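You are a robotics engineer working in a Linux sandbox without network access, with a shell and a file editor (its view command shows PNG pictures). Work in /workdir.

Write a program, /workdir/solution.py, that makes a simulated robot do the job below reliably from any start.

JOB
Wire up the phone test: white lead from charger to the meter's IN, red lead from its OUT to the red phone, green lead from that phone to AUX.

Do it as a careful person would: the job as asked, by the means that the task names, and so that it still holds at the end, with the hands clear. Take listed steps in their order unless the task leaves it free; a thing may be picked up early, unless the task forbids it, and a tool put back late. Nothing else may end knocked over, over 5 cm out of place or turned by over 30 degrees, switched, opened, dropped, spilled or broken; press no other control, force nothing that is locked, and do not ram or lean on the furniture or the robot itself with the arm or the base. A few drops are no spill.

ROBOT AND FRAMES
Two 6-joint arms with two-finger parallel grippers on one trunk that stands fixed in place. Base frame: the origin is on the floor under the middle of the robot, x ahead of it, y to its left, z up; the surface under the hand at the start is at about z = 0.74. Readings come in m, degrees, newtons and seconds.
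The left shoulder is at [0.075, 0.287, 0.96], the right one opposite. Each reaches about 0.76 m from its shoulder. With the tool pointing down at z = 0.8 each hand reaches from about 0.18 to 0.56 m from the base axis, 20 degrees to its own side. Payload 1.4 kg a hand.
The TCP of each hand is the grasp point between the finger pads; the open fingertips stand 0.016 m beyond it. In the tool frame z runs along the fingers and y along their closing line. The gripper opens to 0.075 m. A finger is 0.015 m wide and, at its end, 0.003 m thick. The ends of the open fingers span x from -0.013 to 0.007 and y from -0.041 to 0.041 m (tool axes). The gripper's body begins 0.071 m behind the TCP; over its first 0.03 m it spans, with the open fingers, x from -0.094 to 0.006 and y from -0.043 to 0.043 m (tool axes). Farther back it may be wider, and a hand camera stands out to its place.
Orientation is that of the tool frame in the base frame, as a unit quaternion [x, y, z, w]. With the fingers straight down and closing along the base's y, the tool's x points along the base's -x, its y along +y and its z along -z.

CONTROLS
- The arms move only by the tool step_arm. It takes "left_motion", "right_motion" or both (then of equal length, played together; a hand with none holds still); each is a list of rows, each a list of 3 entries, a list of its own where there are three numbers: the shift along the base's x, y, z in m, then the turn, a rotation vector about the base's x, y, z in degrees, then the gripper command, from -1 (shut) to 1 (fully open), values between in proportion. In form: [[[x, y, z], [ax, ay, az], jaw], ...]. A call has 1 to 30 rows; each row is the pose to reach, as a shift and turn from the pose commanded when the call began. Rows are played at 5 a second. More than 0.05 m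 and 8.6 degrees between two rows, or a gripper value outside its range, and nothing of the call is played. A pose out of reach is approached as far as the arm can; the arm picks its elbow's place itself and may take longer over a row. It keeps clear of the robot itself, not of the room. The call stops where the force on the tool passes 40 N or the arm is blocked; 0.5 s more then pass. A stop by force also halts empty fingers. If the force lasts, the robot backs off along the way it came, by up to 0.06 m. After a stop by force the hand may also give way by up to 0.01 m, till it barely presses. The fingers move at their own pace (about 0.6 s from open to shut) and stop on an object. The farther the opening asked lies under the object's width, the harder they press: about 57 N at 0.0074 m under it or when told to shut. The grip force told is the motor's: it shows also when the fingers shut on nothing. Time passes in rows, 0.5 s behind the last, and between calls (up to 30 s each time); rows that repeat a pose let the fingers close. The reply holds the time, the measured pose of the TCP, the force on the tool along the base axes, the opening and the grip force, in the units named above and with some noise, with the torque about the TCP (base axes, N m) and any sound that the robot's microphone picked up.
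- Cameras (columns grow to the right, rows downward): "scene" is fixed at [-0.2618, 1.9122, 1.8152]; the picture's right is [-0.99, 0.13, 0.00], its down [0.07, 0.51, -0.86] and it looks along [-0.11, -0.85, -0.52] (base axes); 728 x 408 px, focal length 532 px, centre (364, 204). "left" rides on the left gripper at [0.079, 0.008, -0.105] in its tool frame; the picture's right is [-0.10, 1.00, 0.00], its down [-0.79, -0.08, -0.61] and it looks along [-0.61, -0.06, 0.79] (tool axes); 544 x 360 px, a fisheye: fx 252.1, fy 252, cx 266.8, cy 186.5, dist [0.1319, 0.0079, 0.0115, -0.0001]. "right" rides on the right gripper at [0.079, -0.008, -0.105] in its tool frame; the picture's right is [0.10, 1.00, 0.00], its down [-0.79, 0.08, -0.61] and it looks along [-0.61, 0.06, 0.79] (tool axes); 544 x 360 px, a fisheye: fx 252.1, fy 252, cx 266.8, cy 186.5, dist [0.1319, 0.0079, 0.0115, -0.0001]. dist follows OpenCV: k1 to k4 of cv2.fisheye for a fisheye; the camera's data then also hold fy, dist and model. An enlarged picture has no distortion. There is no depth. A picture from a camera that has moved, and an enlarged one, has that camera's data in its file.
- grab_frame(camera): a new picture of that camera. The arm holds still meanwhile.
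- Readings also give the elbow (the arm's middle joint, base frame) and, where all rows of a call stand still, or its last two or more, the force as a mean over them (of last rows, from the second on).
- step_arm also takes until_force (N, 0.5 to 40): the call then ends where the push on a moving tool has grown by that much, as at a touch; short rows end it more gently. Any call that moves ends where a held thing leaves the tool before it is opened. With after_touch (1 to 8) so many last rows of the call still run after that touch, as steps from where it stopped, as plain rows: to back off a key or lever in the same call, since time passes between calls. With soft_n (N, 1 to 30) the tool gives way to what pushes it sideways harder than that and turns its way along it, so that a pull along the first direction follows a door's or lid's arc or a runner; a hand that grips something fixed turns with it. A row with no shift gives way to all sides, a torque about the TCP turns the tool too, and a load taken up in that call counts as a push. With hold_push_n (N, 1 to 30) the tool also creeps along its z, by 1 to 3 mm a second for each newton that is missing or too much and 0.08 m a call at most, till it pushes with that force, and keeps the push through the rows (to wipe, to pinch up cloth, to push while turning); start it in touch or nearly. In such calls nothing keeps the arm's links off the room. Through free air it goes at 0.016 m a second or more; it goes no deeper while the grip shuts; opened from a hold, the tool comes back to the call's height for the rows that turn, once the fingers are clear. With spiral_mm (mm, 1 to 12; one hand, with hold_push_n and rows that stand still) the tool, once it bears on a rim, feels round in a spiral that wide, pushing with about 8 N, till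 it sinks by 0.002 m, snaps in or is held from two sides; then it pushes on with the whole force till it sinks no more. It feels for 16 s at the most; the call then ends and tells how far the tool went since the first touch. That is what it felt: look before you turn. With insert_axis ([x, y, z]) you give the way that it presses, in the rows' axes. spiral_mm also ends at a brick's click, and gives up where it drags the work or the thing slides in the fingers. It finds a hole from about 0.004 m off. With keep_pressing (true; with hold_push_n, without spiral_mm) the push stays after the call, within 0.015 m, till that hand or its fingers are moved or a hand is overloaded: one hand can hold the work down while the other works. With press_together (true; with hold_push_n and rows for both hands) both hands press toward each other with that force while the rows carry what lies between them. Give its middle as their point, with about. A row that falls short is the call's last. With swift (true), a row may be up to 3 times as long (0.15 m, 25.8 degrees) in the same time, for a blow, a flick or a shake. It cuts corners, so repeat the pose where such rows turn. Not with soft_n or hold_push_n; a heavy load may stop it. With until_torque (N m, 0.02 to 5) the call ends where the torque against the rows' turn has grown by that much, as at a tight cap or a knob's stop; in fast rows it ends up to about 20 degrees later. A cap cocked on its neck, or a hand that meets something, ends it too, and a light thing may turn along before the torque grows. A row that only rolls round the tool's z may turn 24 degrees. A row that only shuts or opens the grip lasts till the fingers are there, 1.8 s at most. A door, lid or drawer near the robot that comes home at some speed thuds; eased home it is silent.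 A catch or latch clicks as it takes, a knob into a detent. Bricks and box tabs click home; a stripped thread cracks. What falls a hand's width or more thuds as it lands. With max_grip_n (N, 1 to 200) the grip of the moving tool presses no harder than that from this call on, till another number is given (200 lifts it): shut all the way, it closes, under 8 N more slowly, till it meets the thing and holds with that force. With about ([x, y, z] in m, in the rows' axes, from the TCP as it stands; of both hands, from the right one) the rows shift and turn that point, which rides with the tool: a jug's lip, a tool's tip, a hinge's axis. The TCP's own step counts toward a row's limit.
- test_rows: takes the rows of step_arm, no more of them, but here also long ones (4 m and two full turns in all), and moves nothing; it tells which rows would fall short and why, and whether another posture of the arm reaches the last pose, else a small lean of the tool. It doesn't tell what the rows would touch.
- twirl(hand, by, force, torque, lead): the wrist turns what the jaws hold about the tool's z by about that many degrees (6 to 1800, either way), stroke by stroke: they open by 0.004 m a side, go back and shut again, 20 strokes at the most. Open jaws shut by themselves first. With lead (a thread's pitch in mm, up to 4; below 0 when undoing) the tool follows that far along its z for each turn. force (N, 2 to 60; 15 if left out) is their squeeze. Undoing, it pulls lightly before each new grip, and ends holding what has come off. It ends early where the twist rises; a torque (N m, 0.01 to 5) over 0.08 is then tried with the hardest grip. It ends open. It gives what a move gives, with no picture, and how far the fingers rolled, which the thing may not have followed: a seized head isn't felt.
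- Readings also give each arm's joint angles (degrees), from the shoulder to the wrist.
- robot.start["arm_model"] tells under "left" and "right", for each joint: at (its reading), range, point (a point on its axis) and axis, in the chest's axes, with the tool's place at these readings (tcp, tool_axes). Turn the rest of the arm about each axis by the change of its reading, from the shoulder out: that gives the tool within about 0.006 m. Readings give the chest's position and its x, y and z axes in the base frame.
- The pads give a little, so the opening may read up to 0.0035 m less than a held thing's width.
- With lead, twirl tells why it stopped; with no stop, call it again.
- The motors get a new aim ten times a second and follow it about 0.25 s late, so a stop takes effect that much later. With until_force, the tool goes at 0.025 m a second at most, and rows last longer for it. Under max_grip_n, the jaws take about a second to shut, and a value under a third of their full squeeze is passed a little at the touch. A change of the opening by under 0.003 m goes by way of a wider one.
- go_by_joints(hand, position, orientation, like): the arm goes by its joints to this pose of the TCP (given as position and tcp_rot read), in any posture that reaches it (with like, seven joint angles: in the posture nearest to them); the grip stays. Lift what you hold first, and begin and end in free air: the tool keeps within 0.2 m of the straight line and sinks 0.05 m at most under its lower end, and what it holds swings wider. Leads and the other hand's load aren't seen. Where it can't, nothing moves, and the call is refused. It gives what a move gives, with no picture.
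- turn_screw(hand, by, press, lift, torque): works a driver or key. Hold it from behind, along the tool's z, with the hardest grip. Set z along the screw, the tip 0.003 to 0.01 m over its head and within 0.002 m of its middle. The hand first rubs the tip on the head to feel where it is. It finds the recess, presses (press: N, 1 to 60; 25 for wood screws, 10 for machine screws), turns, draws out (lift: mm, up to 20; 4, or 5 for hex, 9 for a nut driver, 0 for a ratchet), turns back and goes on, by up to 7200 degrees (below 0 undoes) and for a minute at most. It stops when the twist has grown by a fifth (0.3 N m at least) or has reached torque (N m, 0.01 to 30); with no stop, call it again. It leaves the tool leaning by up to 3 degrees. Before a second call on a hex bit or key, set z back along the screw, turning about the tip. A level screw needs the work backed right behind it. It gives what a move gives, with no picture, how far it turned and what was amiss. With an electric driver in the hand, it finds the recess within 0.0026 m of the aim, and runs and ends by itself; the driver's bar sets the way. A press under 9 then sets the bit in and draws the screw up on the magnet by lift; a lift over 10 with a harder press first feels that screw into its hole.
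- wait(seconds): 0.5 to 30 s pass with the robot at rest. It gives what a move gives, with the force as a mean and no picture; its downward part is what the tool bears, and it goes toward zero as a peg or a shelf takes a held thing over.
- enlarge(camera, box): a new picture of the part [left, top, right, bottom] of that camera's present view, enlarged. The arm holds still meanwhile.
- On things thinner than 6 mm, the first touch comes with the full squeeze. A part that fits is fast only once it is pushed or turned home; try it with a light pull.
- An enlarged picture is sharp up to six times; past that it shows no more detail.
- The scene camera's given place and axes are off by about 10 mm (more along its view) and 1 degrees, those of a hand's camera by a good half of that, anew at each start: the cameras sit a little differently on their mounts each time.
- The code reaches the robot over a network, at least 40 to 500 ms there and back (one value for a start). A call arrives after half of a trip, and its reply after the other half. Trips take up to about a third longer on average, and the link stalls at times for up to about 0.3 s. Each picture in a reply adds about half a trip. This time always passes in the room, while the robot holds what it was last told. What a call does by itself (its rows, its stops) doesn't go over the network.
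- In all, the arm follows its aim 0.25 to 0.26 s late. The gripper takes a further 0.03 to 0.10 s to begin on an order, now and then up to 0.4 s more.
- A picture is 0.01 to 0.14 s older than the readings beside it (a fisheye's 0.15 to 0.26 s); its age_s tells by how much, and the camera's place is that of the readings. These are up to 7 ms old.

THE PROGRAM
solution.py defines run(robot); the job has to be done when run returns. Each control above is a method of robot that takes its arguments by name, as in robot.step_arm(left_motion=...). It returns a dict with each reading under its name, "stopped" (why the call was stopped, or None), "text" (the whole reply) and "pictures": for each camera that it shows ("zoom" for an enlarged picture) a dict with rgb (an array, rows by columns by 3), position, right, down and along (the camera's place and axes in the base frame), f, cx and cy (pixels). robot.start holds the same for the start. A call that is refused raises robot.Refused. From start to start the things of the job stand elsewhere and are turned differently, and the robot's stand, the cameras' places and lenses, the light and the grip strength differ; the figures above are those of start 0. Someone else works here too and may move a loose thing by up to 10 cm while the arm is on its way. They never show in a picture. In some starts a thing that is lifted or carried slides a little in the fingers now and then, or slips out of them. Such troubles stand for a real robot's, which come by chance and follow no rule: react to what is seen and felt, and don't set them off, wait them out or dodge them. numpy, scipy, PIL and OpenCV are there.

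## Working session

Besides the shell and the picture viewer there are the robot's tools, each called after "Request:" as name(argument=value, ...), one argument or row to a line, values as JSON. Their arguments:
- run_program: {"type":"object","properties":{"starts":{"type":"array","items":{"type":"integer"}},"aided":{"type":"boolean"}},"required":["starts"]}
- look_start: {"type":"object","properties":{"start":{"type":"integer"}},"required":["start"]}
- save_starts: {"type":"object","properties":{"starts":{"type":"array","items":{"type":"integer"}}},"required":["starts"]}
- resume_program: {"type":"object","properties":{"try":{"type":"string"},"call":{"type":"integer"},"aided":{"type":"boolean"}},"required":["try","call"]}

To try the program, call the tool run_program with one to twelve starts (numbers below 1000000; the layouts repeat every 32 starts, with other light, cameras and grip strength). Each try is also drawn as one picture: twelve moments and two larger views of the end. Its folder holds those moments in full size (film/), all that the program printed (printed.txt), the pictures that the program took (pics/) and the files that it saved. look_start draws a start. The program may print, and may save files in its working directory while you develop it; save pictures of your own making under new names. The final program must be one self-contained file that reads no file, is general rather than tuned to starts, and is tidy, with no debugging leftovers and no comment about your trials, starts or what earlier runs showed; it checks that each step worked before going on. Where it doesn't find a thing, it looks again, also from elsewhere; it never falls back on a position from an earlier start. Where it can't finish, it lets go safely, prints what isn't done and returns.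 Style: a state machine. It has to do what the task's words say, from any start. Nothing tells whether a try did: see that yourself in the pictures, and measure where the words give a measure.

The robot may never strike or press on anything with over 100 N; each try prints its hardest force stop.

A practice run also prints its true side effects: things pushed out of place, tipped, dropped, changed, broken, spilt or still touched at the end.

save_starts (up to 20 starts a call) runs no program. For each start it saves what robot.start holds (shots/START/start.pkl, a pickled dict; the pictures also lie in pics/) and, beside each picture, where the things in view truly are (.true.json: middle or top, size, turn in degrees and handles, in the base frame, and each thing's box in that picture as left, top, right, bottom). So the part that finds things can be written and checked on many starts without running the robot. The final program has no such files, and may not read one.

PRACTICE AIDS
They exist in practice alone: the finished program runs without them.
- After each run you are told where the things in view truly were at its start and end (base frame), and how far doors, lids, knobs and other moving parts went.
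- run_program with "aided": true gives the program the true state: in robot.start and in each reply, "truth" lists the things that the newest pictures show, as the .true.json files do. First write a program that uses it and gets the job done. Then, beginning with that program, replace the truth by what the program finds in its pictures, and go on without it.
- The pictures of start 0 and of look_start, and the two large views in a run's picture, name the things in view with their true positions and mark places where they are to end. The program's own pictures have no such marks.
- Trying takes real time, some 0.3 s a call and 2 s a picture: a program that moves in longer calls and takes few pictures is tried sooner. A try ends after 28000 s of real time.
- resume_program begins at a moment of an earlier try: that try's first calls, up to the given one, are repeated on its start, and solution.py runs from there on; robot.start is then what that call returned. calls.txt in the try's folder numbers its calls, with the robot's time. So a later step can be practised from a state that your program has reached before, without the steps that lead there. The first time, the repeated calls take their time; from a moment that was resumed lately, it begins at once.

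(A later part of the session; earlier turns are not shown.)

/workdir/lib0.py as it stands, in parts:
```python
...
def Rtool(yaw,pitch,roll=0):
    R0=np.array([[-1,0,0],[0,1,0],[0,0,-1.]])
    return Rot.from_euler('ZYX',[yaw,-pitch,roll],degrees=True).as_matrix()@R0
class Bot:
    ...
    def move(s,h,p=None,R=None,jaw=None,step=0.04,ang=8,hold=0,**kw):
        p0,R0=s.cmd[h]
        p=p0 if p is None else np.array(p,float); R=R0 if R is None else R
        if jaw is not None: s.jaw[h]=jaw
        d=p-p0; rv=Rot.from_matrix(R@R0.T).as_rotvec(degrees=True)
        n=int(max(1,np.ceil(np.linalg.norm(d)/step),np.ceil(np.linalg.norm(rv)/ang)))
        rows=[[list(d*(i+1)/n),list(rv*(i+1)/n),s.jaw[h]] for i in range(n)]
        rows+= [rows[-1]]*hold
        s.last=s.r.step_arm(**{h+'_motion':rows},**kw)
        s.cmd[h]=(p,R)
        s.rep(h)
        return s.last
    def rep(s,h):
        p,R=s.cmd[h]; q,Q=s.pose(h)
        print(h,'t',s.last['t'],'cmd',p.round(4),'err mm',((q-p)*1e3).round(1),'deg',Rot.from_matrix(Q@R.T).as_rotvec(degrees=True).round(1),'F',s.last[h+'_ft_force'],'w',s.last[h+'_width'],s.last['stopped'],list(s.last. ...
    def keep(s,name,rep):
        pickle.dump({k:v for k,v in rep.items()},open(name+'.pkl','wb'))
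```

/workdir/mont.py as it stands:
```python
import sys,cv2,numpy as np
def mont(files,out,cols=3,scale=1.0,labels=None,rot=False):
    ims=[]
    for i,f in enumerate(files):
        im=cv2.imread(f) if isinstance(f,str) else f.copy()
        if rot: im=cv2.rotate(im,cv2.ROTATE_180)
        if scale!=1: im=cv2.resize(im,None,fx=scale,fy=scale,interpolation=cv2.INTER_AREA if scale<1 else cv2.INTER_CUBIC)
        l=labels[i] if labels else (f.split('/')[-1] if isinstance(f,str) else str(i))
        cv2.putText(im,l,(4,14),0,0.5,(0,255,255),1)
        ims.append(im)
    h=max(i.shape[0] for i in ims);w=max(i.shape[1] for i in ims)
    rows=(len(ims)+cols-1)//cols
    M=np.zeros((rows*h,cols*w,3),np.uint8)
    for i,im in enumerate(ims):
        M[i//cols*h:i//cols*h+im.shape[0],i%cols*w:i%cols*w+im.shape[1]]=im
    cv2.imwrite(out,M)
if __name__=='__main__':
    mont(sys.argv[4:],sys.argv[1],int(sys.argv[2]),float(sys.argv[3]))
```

View /workdir/view/a.png

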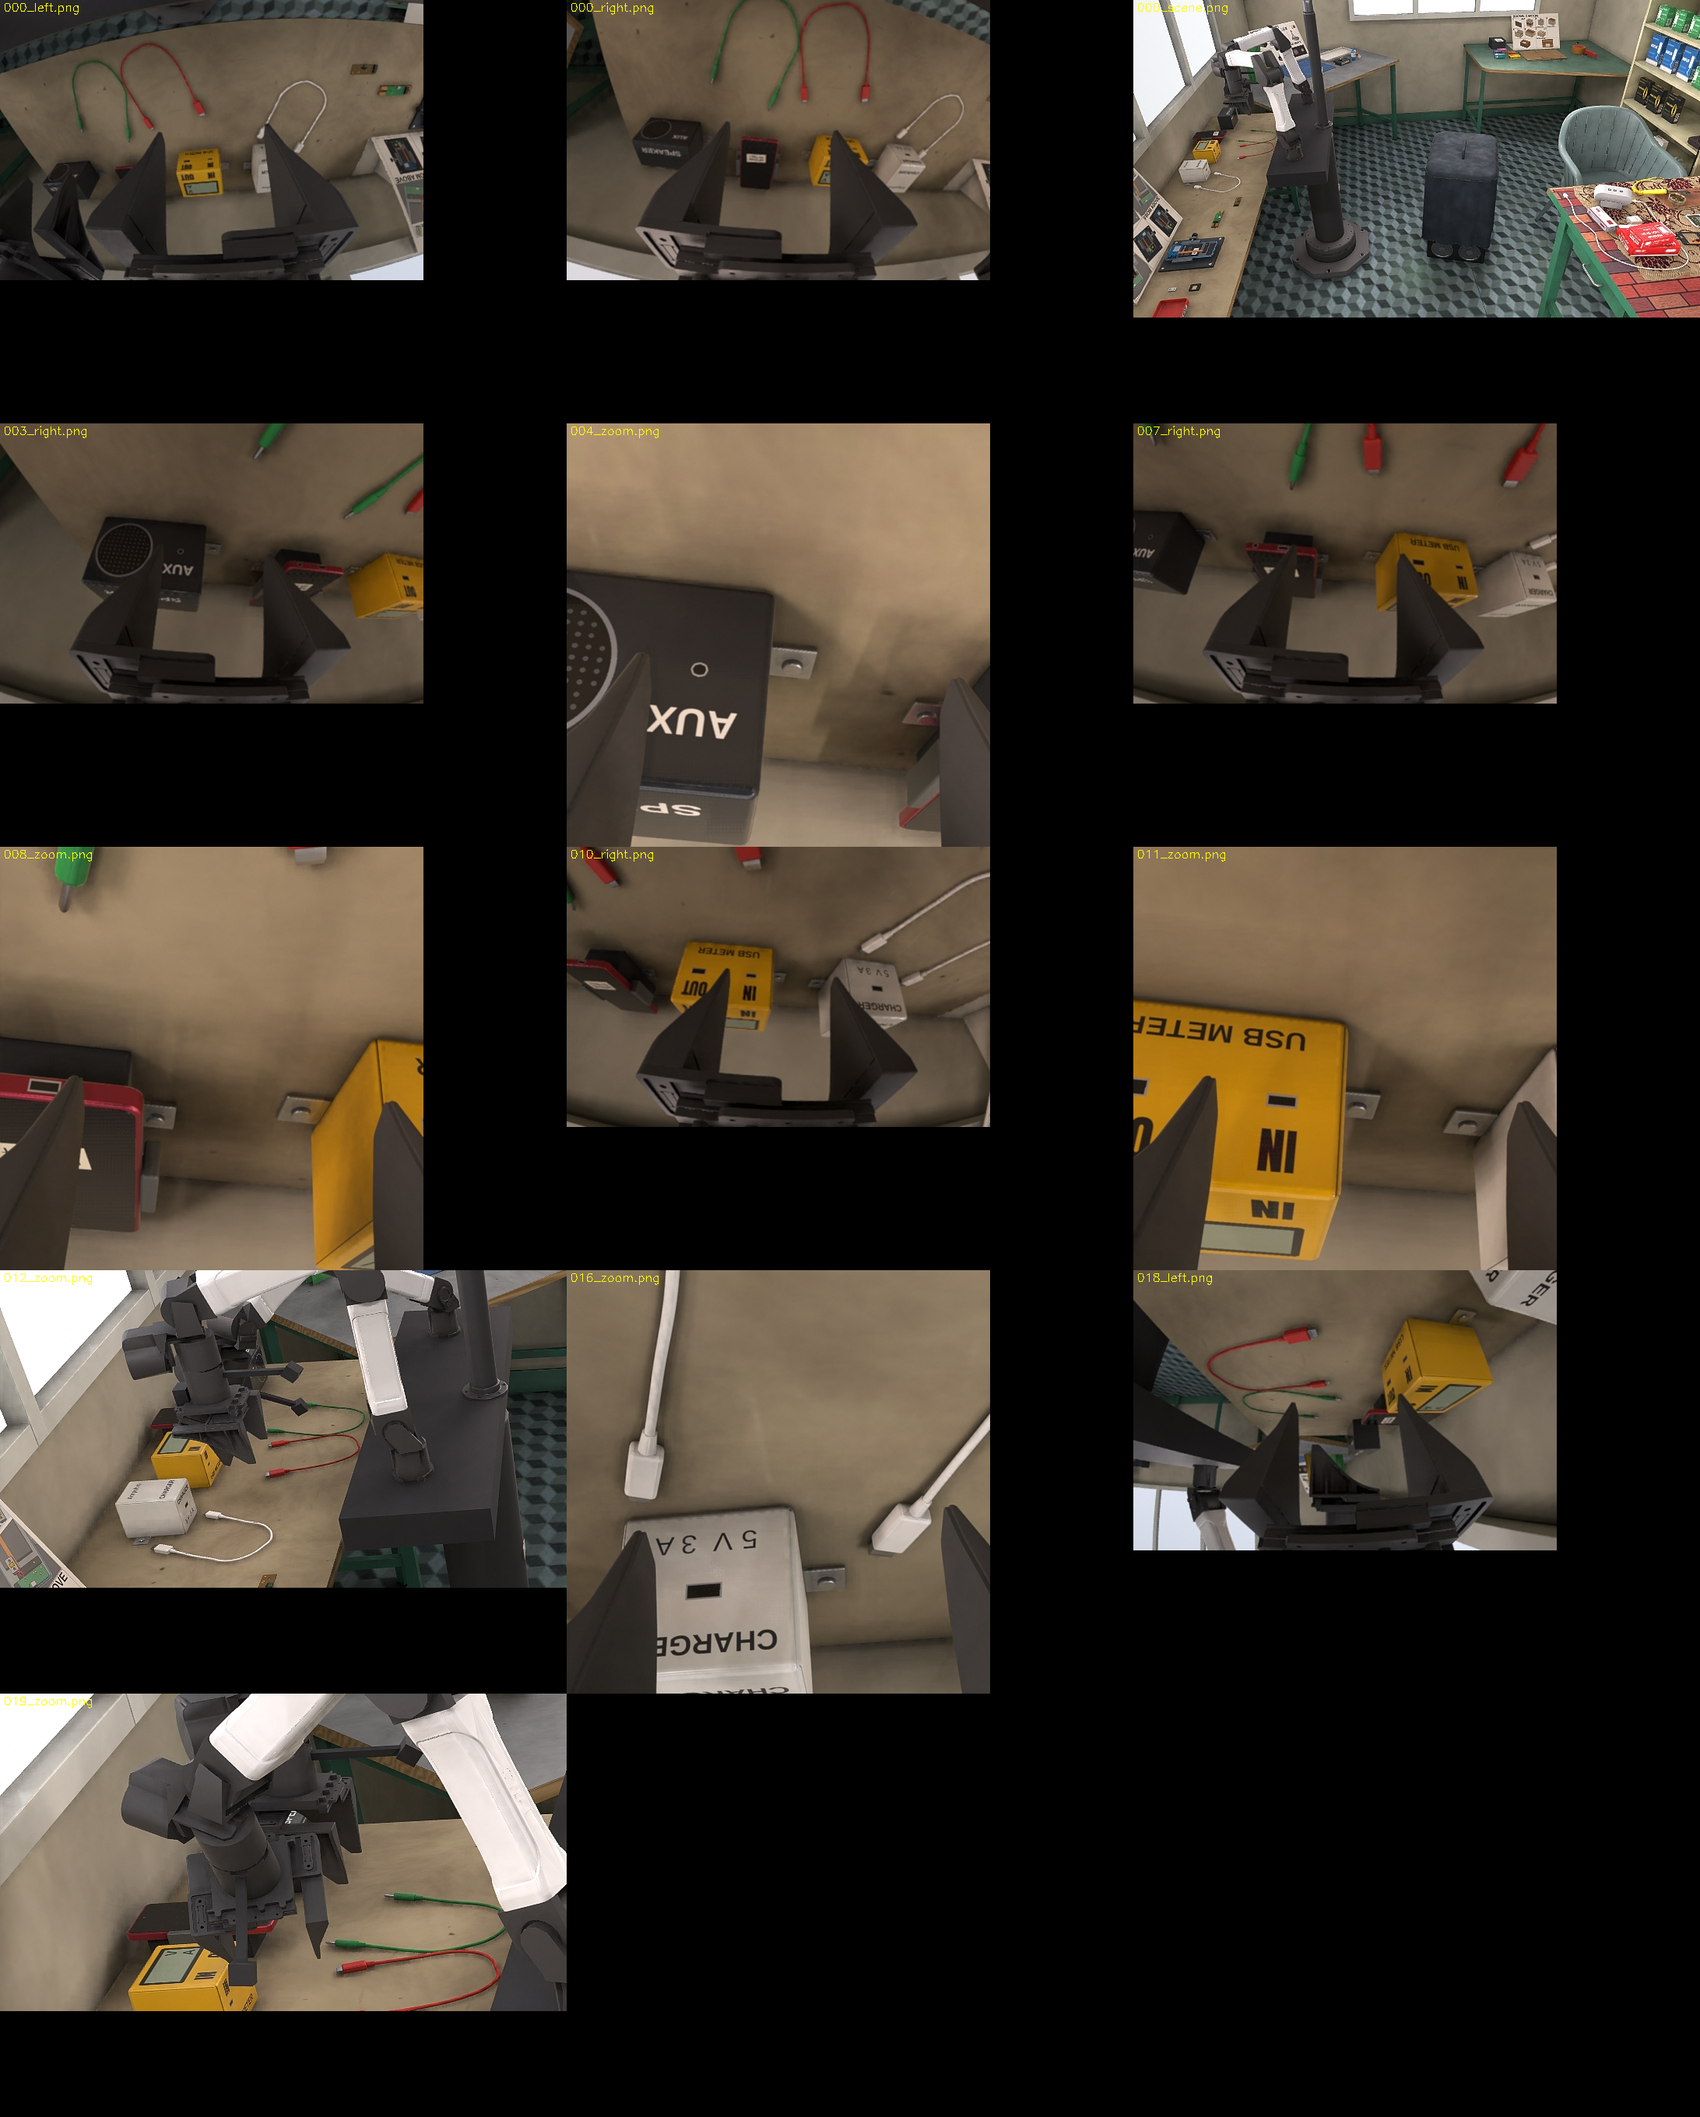

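View /workdir/runs/003_start0/film.png

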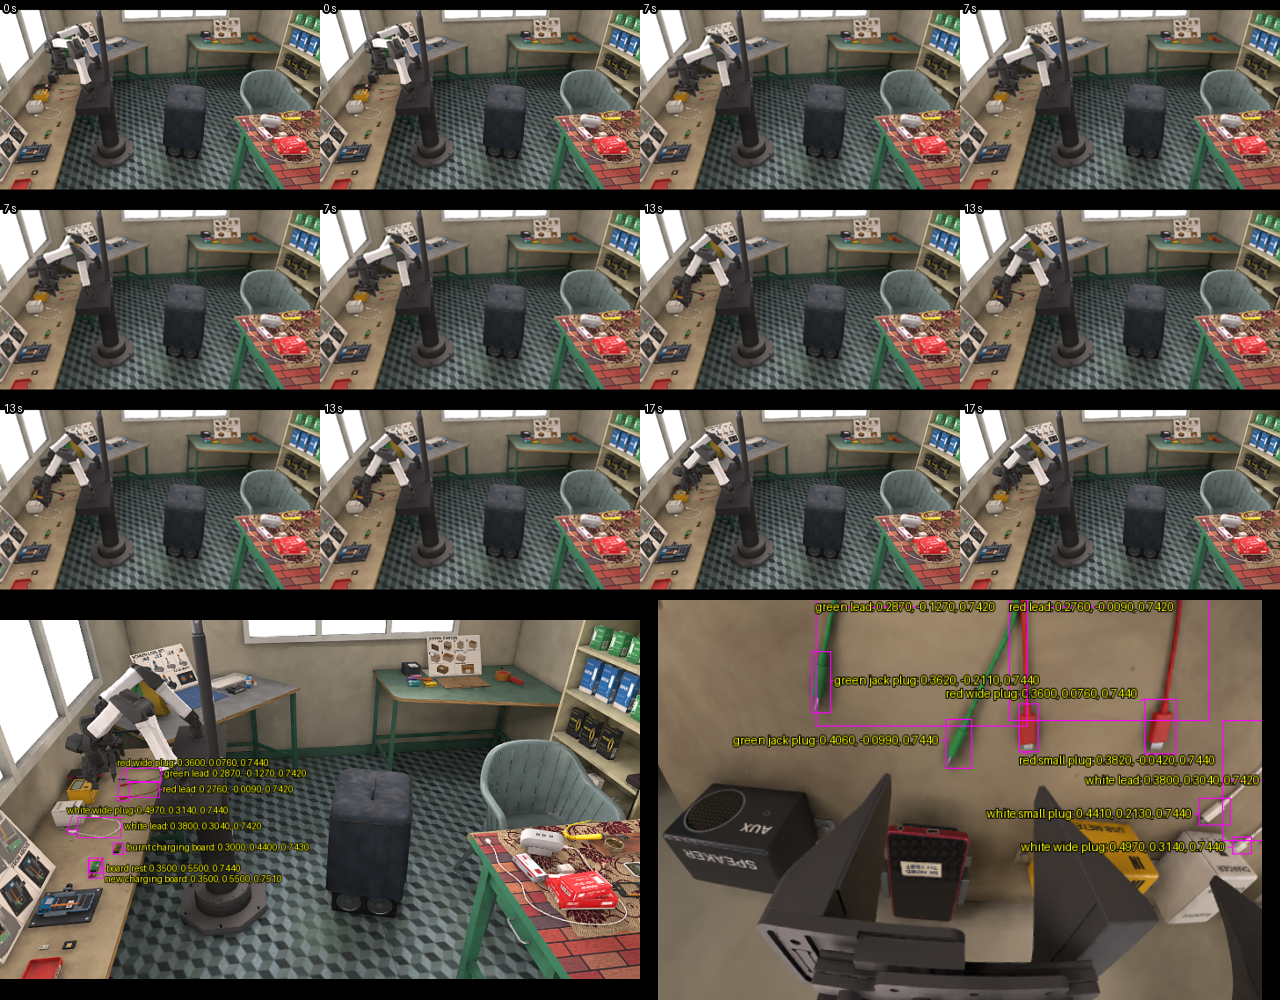

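```bash
cd /workdir; cat >> lib0.py <<'E'
def fish_project(pic,P):
    d=np.atleast_2d(P)-pic['position']
    c=np.stack([d@pic['right'],d@pic['down'],d@pic['along']],-1)
    if 'dist' in pic:
        r=np.hypot(c[:,0],c[:,1]); th=np.arctan2(r,c[:,2]); k=pic['dist']
        td=th*(1+k[0]*th**2+k[1]*th**4+k[2]*th**6+k[3]*th**8)
        return np.stack([pic['cx']+pic['f']*td*c[:,0]/r,pic['cy']+pic['fy']*td*c[:,1]/r],-1)
    return np.stack([pic['cx']+pic['f']*c[:,0]/c[:,2],pic['cy']+pic['f']*c[:,1]/c[:,2]],-1)
def rays(pic,uv):
    uv=np.atleast_2d(uv).astype(float)
    x=(uv[:,0]-pic['cx'])/pic['f']; y=(uv[:,1]-pic['cy'])/pic.get('fy',pic['f'])
    if 'dist' in pic:
        td=np.hypot(x,y); th=td.copy(); k=pic['dist']
        for _ in range(10):
            th-=(th*(1+k[0]*th**2+k[1]*th**4+k[2]*th**6+k[3]*th**8)-td)/(1+3*k[0]*th**2+5*k[1]*th**4+7*k[2]*th**6+9*k[3]*th**8)
        s=np.sin(th)/np.maximum(td,1e-9); c=np.stack([x*s,y*s,np.cos(th)],-1)
    else:
        c=np.stack([x,y,np.ones_like(x)],-1); c/=np.linalg.norm(c,axis=1,keepdims=True)
    return c@np.array([pic['right'],pic['down'],pic['along']])
def onplane(pic,uv,z):
    d=rays(pic,uv); return pic['position']+d*((z-pic['position'][2])/d[:,2])[:,None]
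E
python3 - <<'E'
import sys; sys.path.insert(0,'/workdir')
from lib0 import *
for n,pts in [('z0',[(265,190),(0,150)]),('z1',[(170,262),(478,247)]),('z2',[(275,225),(0,195)]),('z3',[(78,322),(290,305)])]:
    p=pickle.load(open(f'/workdir/runs/003_start0/{n}.pkl','rb'))['pictures']['zoom']
    print(n,onplane(p,pts,0.74).round(3))
E
cat lib0.py > solution.py; cat >> solution.py <<'E'
def run(robot):
    b=Bot(robot)
    def zoom(h,P,half,name):
        pic=robot.grab_frame(camera=h)['pictures'][h]
        u,v=fish_project(pic,P)[0]
        r=robot.enlarge(camera=h,box=[int(u-half),int(v-half),int(u+half),int(v+half)]); b.keep(name,r); print(name,r['text'])
    r=b.move('left',[0.28,0.38,0.98],Rtool(0,0))
    for i,P in enumerate([(0.497,-0.238,0.78),(0.52,-0.075,0.78),(0.5,0.065,0.78)]):
        b.move('right',[P[0]-0.05,P[1],0.79],Rtool(0,25),hold=2)
        zoom('right',P,70,f'a{i}')
    b.move('right',[0.40,0.0,0.85],Rtool(0,10))
    for i,(P,yaw) in enumerate([((0.36,0.076,0.744),17),((0.382,-0.042,0.744),16),((0.362,-0.211,0.744),-15)]):
        b.move('right',[P[0],P[1],0.79],Rtool(yaw,0),hold=2)
        zoom('right',P,45,f'p{i}')
    b.move('right',[0.42,-0.15,0.80],Rtool(0,25),jaw=-1,hold=4)
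    p=np.array([0.42,-0.15,0.80])
    for ax in (0,1,2):
        for s in [1]*5+[-1]*7:
            p=p+np.eye(3)[ax]*0.001*s
            b.move('right',p)
    r=robot.enlarge(camera='right',box=[177,90,357,270]); b.keep(f'shut',r)
E
```

```text
z0 [[ 0.46  -0.241  0.74 ]
 [ 0.453 -0.314  0.74 ]]
z1 [[ 0.499 -0.085  0.74 ]
 [ 0.477  0.011  0.74 ]]
z2 [[0.479 0.107 0.74 ]
 [0.477 0.025 0.74 ]]
z3 [[0.496 0.193 0.74 ]
 [0.497 0.27  0.74 ]]
```

Request:
run_program(
  starts=[0],
  aided=true,
)

```text
start 0: the program ran to its end; ended at 47 s after 58 calls; force stops 0; side effects: none; picture: runs/004_start0/film.png
truly, at the start (base frame, m): white lead middle [0.38, 0.304, 0.742]; white wide plug middle [0.497, 0.314, 0.744], turned -113.0 degrees; white small plug middle [0.441, 0.213, 0.744], turned -113.0 degrees; red lead middle [0.276, -0.009, 0.742]; red wide plug middle [0.36, 0.076, 0.744], turned -73.0 degrees; red small plug middle [0.382, -0.042, 0.744], turned -74.0 degrees; green lead middle [0.287, -0.127, 0.742]; green jack plug middle [0.406, -0.099, 0.744], turned -105.0 degrees; green jack plug middle [0.362, -0.211, 0.744], turned -105.0 degrees; burnt charging board middle [0.3, 0.44, 0.743], turned -90.0 degrees
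truly, at the end (base frame, m): white lead middle [0.38, 0.304, 0.742]; white wide plug middle [0.497, 0.314, 0.744], turned -113.0 degrees; white small plug middle [0.441, 0.213, 0.744], turned -113.0 degrees; red lead middle [0.276, -0.009, 0.742]; red wide plug middle [0.36, 0.076, 0.744], turned -73.0 degrees; red small plug middle [0.382, -0.042, 0.744], turned -74.0 degrees; green lead middle [0.287, -0.127, 0.742]; green jack plug middle [0.406, -0.099, 0.744], turned -105.0 degrees; green jack plug middle [0.362, -0.211, 0.744], turned -105.0 degrees; burnt charging board middle [0.3, 0.44, 0.743], turned -90.0 degrees; new charging board middle [0.35, 0.55, 0.751], turned -90.0 degrees; board rest middle [0.35, 0.55, 0.744], turned -90.0 degrees
8, -1.2, -0.7] w 0.0 None []
right t 30.9 cmd [ 0.418 -0.146  0.8  ] err mm [-2.9 -0.4 -1.5] deg [0.1 0.7 0.5] F [-1.6, -1.7, -0.6] w 0.0 None []
right t 31.7 cmd [ 0.418 -0.145  0.8  ] err mm [-3.  -0.5 -1.3] deg [0.1 0.6 0.5] F [-1.5, -1.7, -1.0] w 0.0 None []
right t 32.5 cmd [ 0.418 -0.146  0.8  ] err mm [-2.6 -0.1 -1.2] deg [0.  0.6 0.4] F [-1.5, 0.0, -0.6] w 0.0 None []
right t 33.2 cmd [ 0.418 -0.147  0.8  ] err mm [-2.3  0.7 -1.1] deg [0.  0.6 0.4] F [-0.6, 1.2, -1.6] w 0.0 None []
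right t 34.0 cmd [ 0.418 -0.148  0.8  ] err mm [-2.4  0.5 -1.5] deg [0.1 0.6 0.2] F [2.2, 1.7, -0.6] w 0.0 None []
right t 34.8 cmd [ 0.418 -0.149  0.8  ] err mm [-1.9  0.2 -1.4] deg [0.1 0.6 0. ] F [0.8, 0.9, -1.0] w 0.0 None []
right t 35.6 cmd [ 0.418 -0.15   0.8  ] err mm [-2.5 -0.1 -2. ] deg [ 0.   0.9 -0.1] F [3.5, 1.9, -1.5] w 0.0 None []
right t 36.4 cmd [ 0.418 -0.151  0.8  ] err mm [-2.2  0.4 -2. ] deg [ 0.   0.8 -0.2] F [1.7, 0.8, -0.3] w 0.0 None []
right t 37.1 cmd [ 0.418 -0.152  0.8  ] err mm [-1.7  0.1 -2.2] deg [-0.   0.8 -0.5] F [4.2, 2.4, -1.8] w 0.0 None []
right t 37.9 cmd [ 0.418 -0.152  0.801] err mm [-2.4 -0.2 -2.1] deg [ 0.1  0.7 -0.3] F [4.5, 1.8, -1.6] w 0.0 None []
right t 38.7 cmd [ 0.418 -0.152  0.802] err mm [-1.6 -0.3 -1.9] deg [ 0.2  0.5 -0.4] F [2.3, 1.0, -1.4] w 0.0 None []
right t 39.5 cmd [ 0.418 -0.152  0.803] err mm [-1.   0.1 -1.3] deg [ 0.3  0.3 -0.4] F [1.9, 0.5, -1.2] w 0.0 None []
right t 40.2 cmd [ 0.418 -0.152  0.804] err mm [-0.9  0.1 -2.3] deg [ 0.3  0.3 -0.4] F [1.9, 2.1, -2.2] w 0.0 None []
right t 41.0 cmd [ 0.418 -0.152  0.805] err mm [-0.6  0.7 -2.6] deg [ 0.3  0.  -0.4] F [0.0, -0.8, -3.2] w 0.0 None []
right t 41.8 cmd [ 0.418 -0.152  0.804] err mm [-0.7  0.5 -1.6] deg [ 0.3  0.  -0.4] F [2.6, 1.8, -1.2] w 0.0 None []
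right t 42.6 cmd [ 0.418 -0.152  0.803] err mm [-1.1  0.2 -1.1] deg [ 0.3  0.2 -0.4] F [2.3, 0.9, -0.8] w 0.0 None []
right t 43.3 cmd [ 0.418 -0.152  0.802] err mm [-1.3  0.2 -0.2] deg [ 0.3  0.3 -0.4] F [-0.5, -0.4, -0.5] w 0.0 None []
right t 44.1 cmd [ 0.418 -0.152  0.801] err mm [-1.5  0.3  0.5] deg [ 0.3  0.3 -0.3] F [-1.1, -0.6, 0.8] w 0.0 None []
right t 45.0 cmd [ 0.418 -0.152  0.8  ] err mm [-1.7 -0.5  1.1] deg [ 0.2  0.4 -0.4] F [1.0, 0.0, 0.9] w 0.0 None []
right t 45.8 cmd [ 0.418 -0.152  0.799] err mm [-2.1 -0.2  1.6] deg [ 0.2  0.3 -0.4] F [-0.2, -0.3, 1.8] w 0.0 None []
right t 46.5 cmd [ 0.418 -0.152  0.798] err mm [-2.1 -0.6  1.1] deg [ 0.2  0.4 -0.4] F [-2.5, -1.4, 0.7] w 0.0 None []
```

```bash
cd /workdir; cat runs/004_start0/printed.txt | cut -c1-130 | head -34; python3 -c "
from mont import *
import glob
f=sorted(glob.glob('runs/004_start0/pics/*zoom.png'))
mont(f,'view/a.png',3,1,None,True)"
```

```text
left t 2.2 cmd [0.28 0.38 0.98] err mm [-2.9  0.  -1.2] deg [0.3 0.3 1.3] F [-3.2, -0.6, -0.9] w 0.075 None []
right t 4.6 cmd [ 0.447 -0.238  0.79 ] err mm [-0.1  0.   1.8] deg [ 0.1  0.5 -0.7] F [0.3, -1.0, 1.6] w 0.075 None []
a0 3.73 times; it has an f, cx and cy of its own
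right t 6.8 cmd [ 0.47  -0.075  0.79 ] err mm [ -4.9 -21.5   0.1] deg [-6.1  0.5  0.1] F [-4.3, -9.4, 3.1] w 0.075 None []
a1 3.69 times; it has an f, cx and cy of its own
right t 8.7 cmd [0.45  0.065 0.79 ] err mm [  -3.4 -100.5   14.9] deg [-24.1  -0.2  -3.4] F [-2.0, -36.6, 10.8] w 0.072 None []
a2 2.92 times; it has an f, cx and cy of its own
right t 10.1 cmd [0.4  0.   0.85] err mm [5.1 3.  0. ] deg [ 0.1 -1.7 -0.8] F [3.9, 3.6, -0.4] w 0.0751 None []
right t 11.9 cmd [0.36  0.076 0.79 ] err mm [0.9 1.2 0.3] deg [ 0.2 -0.9 -0.4] F [-5.0, -5.4, 0.8] w 0.0751 None []
p0 5.83 times; it has an f, cx and cy of its own
right t 13.9 cmd [ 0.382 -0.042  0.79 ] err mm [-1.3 -0.2 -2.8] deg [-0.5  0.2 -0.5] F [4.8, 3.3, -0.9] w 0.0751 None []
p1 5.86 times; it has an f, cx and cy of its own
right t 16.1 cmd [ 0.362 -0.211  0.79 ] err mm [-2.  -3.  -0.3] deg [-0.4  0.6  0.6] F [4.8, 0.4, -1.1] w 0.0751 None []
p2 5.85 times; it has an f, cx and cy of its own
right t 18.4 cmd [ 0.42 -0.15  0.8 ] err mm [-3.  -1.1 -1.4] deg [ 0.3  0.8 -0.4] F [1.8, 1.5, -0.9] w 0.0 None []
right t 19.2 cmd [ 0.421 -0.15   0.8  ] err mm [-3.8 -1.2 -1.4] deg [ 0.3  0.8 -0.4] F [1.4, 1.0, -1.8] w 0.0 None []
right t 20.0 cmd [ 0.422 -0.15   0.8  ] err mm [-3.8 -0.9 -1.1] deg [ 0.3  0.8 -0.4] F [-1.9, -0.8, -0.3] w 0.0 None []
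right t 20.8 cmd [ 0.423 -0.15   0.8  ] err mm [-3.   0.   0.2] deg [ 0.3  0.4 -0.3] F [-3.0, -1.0, 0.7] w 0.0 None []
right t 21.6 cmd [ 0.424 -0.15   0.8  ] err mm [-1.6  1.   0.9] deg [ 0.4  0.2 -0.4] F [-2.9, -0.9, 0.5] w 0.0 None []
right t 22.4 cmd [ 0.425 -0.15   0.8  ] err mm [-1.6  0.8  0.7] deg [ 0.4  0.2 -0.4] F [-3.5, -0.8, 0.9] w 0.0 None []
right t 23.2 cmd [ 0.424 -0.15   0.8  ] err mm [-1.   1.   0.6] deg [ 0.4  0.2 -0.3] F [0.3, 0.9, 1.3] w 0.0 None []
right t 23.9 cmd [ 0.423 -0.15   0.8  ] err mm [-0.7  1.1  0.2] deg [ 0.4  0.3 -0.3] F [1.4, 1.4, 1.8] w 0.0 None []
right t 24.7 cmd [ 0.422 -0.15   0.8  ] err mm [-1.7  0.6 -0.7] deg [ 0.4  0.5 -0.1] F [1.7, 1.9, -1.1] w 0.0 None []
right t 25.5 cmd [ 0.421 -0.15   0.8  ] err mm [-1.6  0.2 -1.3] deg [ 0.3  0.6 -0.2] F [2.6, 2.7, -0.5] w 0.0 None []
right t 26.2 cmd [ 0.42 -0.15  0.8 ] err mm [-2.  -0.4 -1.5] deg [ 0.2  0.8 -0.2] F [3.3, 1.6, -1.4] w 0.0 None []
right t 27.0 cmd [ 0.419 -0.15   0.8  ] err mm [-2.1  0.1 -1.7] deg [ 0.1  0.8 -0.1] F [2.9, 1.6, -1.7] w 0.0 None []
right t 27.8 cmd [ 0.418 -0.15   0.8  ] err mm [-2.5 -0.2 -2. ] deg [ 0.1  0.9 -0.1] F [3.5, 1.6, -2.6] w 0.0 None []
right t 28.6 cmd [ 0.418 -0.149  0.8  ] err mm [-3.1 -0.9 -2.3] deg [0.1 0.9 0. ] F [3.1, 1.2, -1.3] w 0.0 None []
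right t 29.4 cmd [ 0.418 -0.148  0.8  ] err mm [-3.3 -0.7 -2.2] deg [0.1 0.9 0.2] F [-0.6, -1.2, -0.9] w 0.0 None []
right t 30.1 cmd [ 0.418 -0.147  0.8  ] err mm [-3.4 -0.6 -2.1] deg [0.  0.8 0.4] F [-0.8, -1.2, -0.7] w 0.0 None []
right t 30.9 cmd [ 0.418 -0.146  0.8  ] err mm [-2.9 -0.4 -1.5] deg [0.1 0.7 0.5] F [-1.6, -1.7, -0.6] w 0.0 None []
right t 31.7 cmd [ 0.418 -0.145  0.8  ] err mm [-3.  -0.5 -1.3] deg [0.1 0.6 0.5] F [-1.5, -1.7, -1.0] w 0.0 None []
right t 32.5 cmd [ 0.418 -0.146  0.8  ] err mm [-2.6 -0.1 -1.2] deg [0.  0.6 0.4] F [-1.5, 0.0, -0.6] w 0.0 None []
right t 33.2 cmd [ 0.418 -0.147  0.8  ] err mm [-2.3  0.7 -1.1] deg [0.  0.6 0.4] F [-0.6, 1.2, -1.6] w 0.0 None []
```

View /workdir/view/a.png

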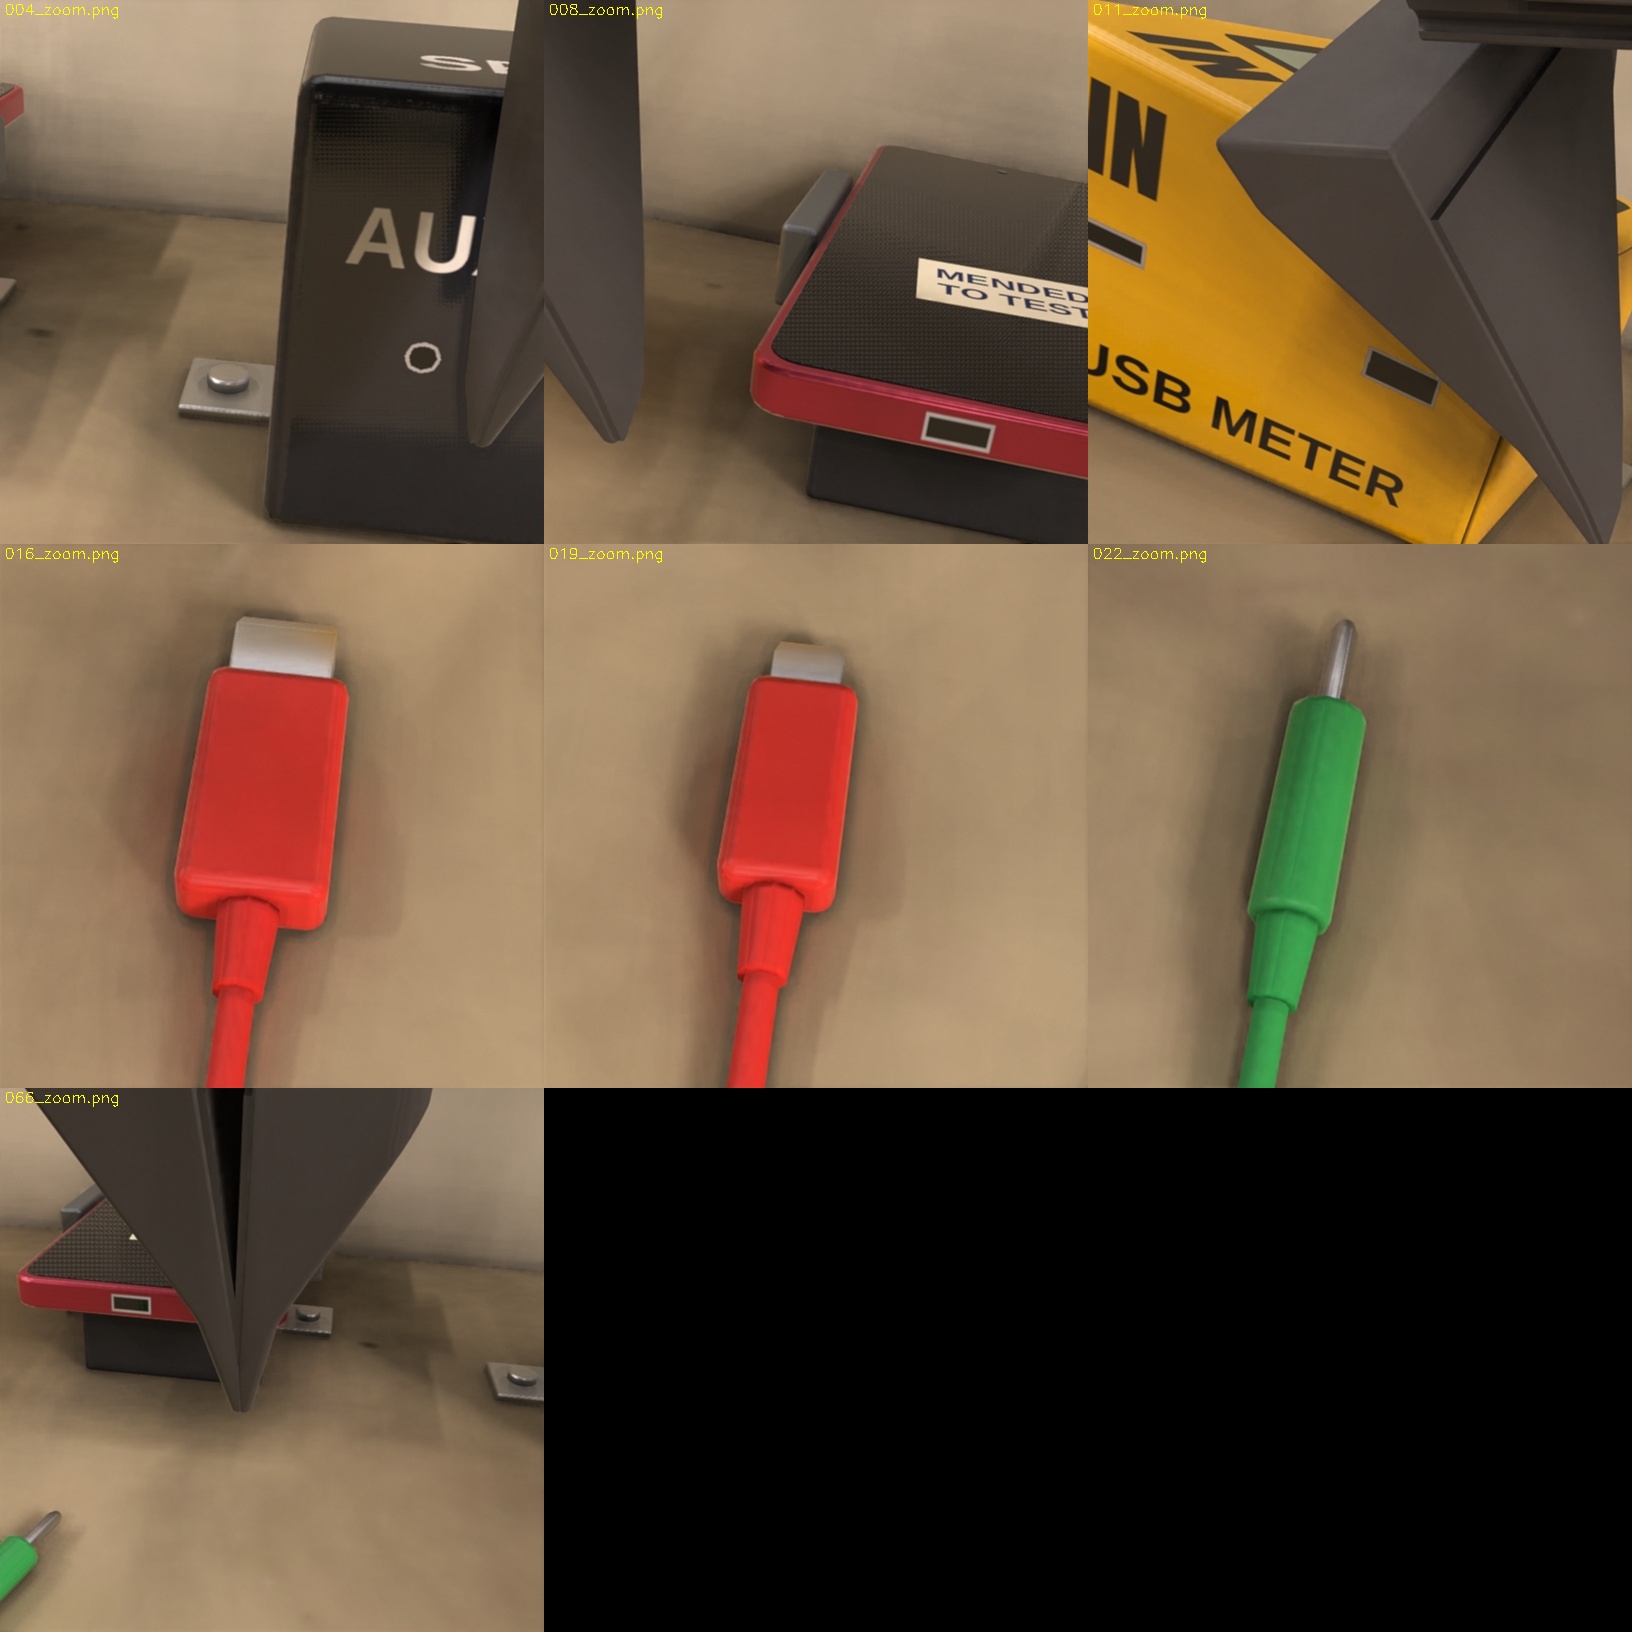

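```bash
cd /workdir; python3 - <<'E'
s=open('lib0.py').read()
s=s.replace("        s.rep(h)\n        return s.last","        s.rep(h)\n        s.log.append(dict(h=h,p=p,R=R,rep={k:v for k,v in s.last.items() if k!='pictures'}))\n        return s.last")
s=s.replace("    def keep(s,name,rep):\n        pickle.dump({k:v for k,v in rep.items()},open(name+'.pkl','wb'))","""    def keep(s,name,rep):
        pickle.dump(dict(rep,state={k:v for k,v in s.last.items() if k!='pictures'}),open(name+'.pkl','wb'))
    def done(s):
        pickle.dump(dict(log=s.log,model=s.r.start.get('arm_model')),open('log.pkl','wb'))
    def zoom(s,h,P,half,name,frame=None):
        if frame is None:
            r=s.r.grab_frame(camera=h); s.keep(name+'_f',r); frame=r['pictures'][h]
        u,v=fish_project(frame,P)[0]
        r=s.r.enlarge(camera=h,box=[int(u-half),int(v-half),int(u+half),int(v+half)]); s.keep(name,r)
        return frame""")
open('lib0.py','w').write(s)
E
cat lib0.py > solution.py; cat >> solution.py <<'E'
def run(robot):
    b=Bot(robot)
    b.move('left',[0.36,0.36,0.90],Rtool(-7,0,-28),jaw=-1,hold=3)
    b.zoom('scene',np.array([0.35,0.35,0.97]),40,'side',robot.start['pictures']['scene'])
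    b.move('left',[0.28,0.38,0.98],Rtool(0,0),jaw=1)
    dev={'spk':(0.455,-0.275,0.775),'pho':(0.47,-0.105,0.775),'met':(0.48,0.06,0.775),'cha':(0.495,0.235,0.775)}
    for n,P in dev.items():
        P=np.array(P); h='left' if n=='cha' else 'right'
        if n=='cha': b.move('right',[0.30,-0.2,0.95],Rtool(0,0))
        for k,(d,yaw,tilt,hf) in enumerate([((-0.08,0,0.09),0,25,60),((-0.09,0.06,0.07),-15,35,55),((-0.09,-0.06,0.07),15,35,55),((-0.07,0,0.045),0,30,65)]):
            b.move(h,P+d,Rtool(yaw,tilt),hold=2)
            b.zoom(h,P,hf,f'{n}{k}')
        b.move(h,P+[-0.1,0,0.1],Rtool(0,25))
    b.move('left',[0.28,0.38,0.98],Rtool(0,0),jaw=1)
    b.move('right',[0.40,0.06,0.85],Rtool(0,30),jaw=-1)
    p=np.array([0.42,0.06,0.775]); b.move('right',p,hold=2)
    for k in list(range(1,19))+list(range(17,5,-2)):
        b.move('right',p+[0.005*k,0,0],hold=2)
        if k in (8,12,15,18): b.zoom('right',np.array([0.48,0.06,0.775]),80,f'push{k}')
    b.done()
E
```

```text
(no output)
```

Request:
run_program(
  starts=[0],
  aided=true,
)

```text
start 0: the program ran to its end; ended at 76 s after 93 calls; force stops 0; side effects: none; picture: runs/005_start0/film.png
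truly, at the start (base frame, m): white lead middle [0.38, 0.304, 0.742]; white wide plug middle [0.497, 0.314, 0.744], turned -113.0 degrees; white small plug middle [0.441, 0.213, 0.744], turned -113.0 degrees; red lead middle [0.276, -0.009, 0.742]; red wide plug middle [0.36, 0.076, 0.744], turned -73.0 degrees; red small plug middle [0.382, -0.042, 0.744], turned -74.0 degrees; green lead middle [0.287, -0.127, 0.742]; green jack plug middle [0.406, -0.099, 0.744], turned -105.0 degrees; green jack plug middle [0.362, -0.211, 0.744], turned -105.0 degrees; burnt charging board middle [0.3, 0.44, 0.743], turned -90.0 degrees
truly, at the end (base frame, m): white lead middle [0.38, 0.304, 0.742]; white wide plug middle [0.497, 0.314, 0.744], turned -113.0 degrees; white small plug middle [0.441, 0.213, 0.744], turned -113.0 degrees; red lead middle [0.276, -0.009, 0.742]; red wide plug middle [0.36, 0.076, 0.744], turned -73.0 degrees; red small plug middle [0.382, -0.042, 0.744], turned -74.0 degrees; green lead middle [0.287, -0.127, 0.742]; green jack plug middle [0.406, -0.099, 0.744], turned -105.0 degrees; burnt charging board middle [0.3, 0.44, 0.743], turned -90.0 degrees; new charging board middle [0.35, 0.55, 0.751], turned -90.0 degrees; board rest middle [0.35, 0.55, 0.744], turned -90.0 degrees
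.4] w 0.0 None []
right t 51.2 cmd [0.44  0.06  0.775] err mm [1.3 1.5 2.4] deg [ 0.6 -0.6 -0.8] F [-4.1, -4.6, 1.1] w 0.0 None []
right t 52.4 cmd [0.445 0.06  0.775] err mm [1.7 1.  2.4] deg [ 0.6 -0.6 -0.8] F [-4.1, -4.2, 1.2] w 0.0 None []
right t 53.5 cmd [0.45  0.06  0.775] err mm [2.3 2.  3. ] deg [ 0.7 -0.7 -0.7] F [-5.4, -4.0, 0.8] w 0.0 None []
right t 54.7 cmd [0.455 0.06  0.775] err mm [2.  1.  2.3] deg [ 0.7 -0.6 -0.7] F [-3.6, -4.4, 1.2] w 0.0 None []
right t 55.9 cmd [0.46  0.06  0.775] err mm [-2.2  0.5  2.7] deg [ 0.4  0.2 -0.5] F [-6.2, -4.6, 1.7] w 0.0 None []
right t 57.3 cmd [0.465 0.06  0.775] err mm [-7.3 -0.3  2.9] deg [-0.1  1.2 -0.3] F [-8.7, -2.3, 6.2] w 0.0 None []
right t 58.6 cmd [0.47  0.06  0.775] err mm [-12.4  -1.1   2.8] deg [-0.5  2.2 -0. ] F [-12.7, -5.0, 8.2] w 0.0 None []
right t 59.8 cmd [0.475 0.06  0.775] err mm [-17.5  -1.8   2.4] deg [-0.9  2.9  0.3] F [-13.9, -1.9, 11.3] w 0.0 None []
right t 61.0 cmd [0.48  0.06  0.775] err mm [-22.7  -2.6   2.5] deg [-1.3  4.   0.5] F [-17.2, -3.6, 13.5] w 0.0 None []
right t 62.4 cmd [0.485 0.06  0.775] err mm [-27.9  -3.2   2.7] deg [-1.5  5.   0.8] F [-21.2, -3.9, 14.9] w 0.0 None []
right t 63.5 cmd [0.49  0.06  0.775] err mm [-33.1  -3.9   3. ] deg [-1.7  6.3  1. ] F [-22.8, -4.0, 18.0] w 0.0 None []
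right t 64.7 cmd [0.495 0.06  0.775] err mm [-38.3  -4.4   3.1] deg [-2.1  7.4  1.1] F [-24.2, -4.0, 20.2] w 0.0 None []
right t 66.1 cmd [0.5   0.06  0.775] err mm [-43.6  -5.    3.7] deg [-2.4  8.7  1.3] F [-25.4, -3.5, 21.7] w 0.0 None []
right t 67.3 cmd [0.505 0.06  0.775] err mm [-48.9  -5.4   4. ] deg [-2.3  9.7  1.5] F [-27.4, -3.7, 22.9] w 0.0 None []
right t 68.5 cmd [0.51  0.06  0.775] err mm [-53.9  -5.7   4.6] deg [-2.3 11.   1.6] F [-29.7, -2.2, 24.2] w 0.0 None []
right t 69.8 cmd [0.505 0.06  0.775] err mm [-49.7  -5.4   4.7] deg [-2.2 10.6  2.3] F [-19.9, 3.7, 23.5] w 0.0 None []
right t 71.0 cmd [0.495 0.06  0.775] err mm [-39.8  -4.3   3.8] deg [-1.7  8.5  2.5] F [-16.7, 2.4, 21.4] w 0.0 None []
right t 72.4 cmd [0.485 0.06  0.775] err mm [-29.   -3.6   3.2] deg [-1.6  6.   2.2] F [-11.8, 2.9, 16.6] w 0.0 None []
right t 73.6 cmd [0.475 0.06  0.775] err mm [-19.8  -2.5  -0.1] deg [-1.2  4.1  1.7] F [-6.6, 3.6, 8.5] w 0.0 None []
right t 74.8 cmd [0.465 0.06  0.775] err mm [-10.3  -2.1  -3.3] deg [-0.9  2.1  1.1] F [1.3, 3.7, 1.5] w 0.0 None []
right t 75.9 cmd [0.455 0.06  0.775] err mm [-4.6 -1.8 -4.4] deg [-0.5  0.8  0.6] F [4.7, 4.4, -1.9] w 0.0 None []
```

```bash
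cd /workdir; cat > pk.py <<'E'
import pickle,cv2,numpy as np
def pic(f):
    d=pickle.load(open(f,'rb')); p=list(d['pictures'].values())[0]; return p
def bgr(f): return np.ascontiguousarray(pic(f)['rgb'][:,:,::-1])
E
python3 -c "
from mont import *
from pk import *
R='runs/005_start0/'
n=[a+str(k) for a in ('spk','pho','met','cha') for k in (0,3)]
mont([cv2.rotate(bgr(R+x+'.pkl'),cv2.ROTATE_180) for x in n]+[bgr(R+'side.pkl')[:544,:544]],'view/a.png',3,1,n+['side'])
print(bgr(R+'side.pkl').shape)
"
```

```text
(408, 728, 3)
```

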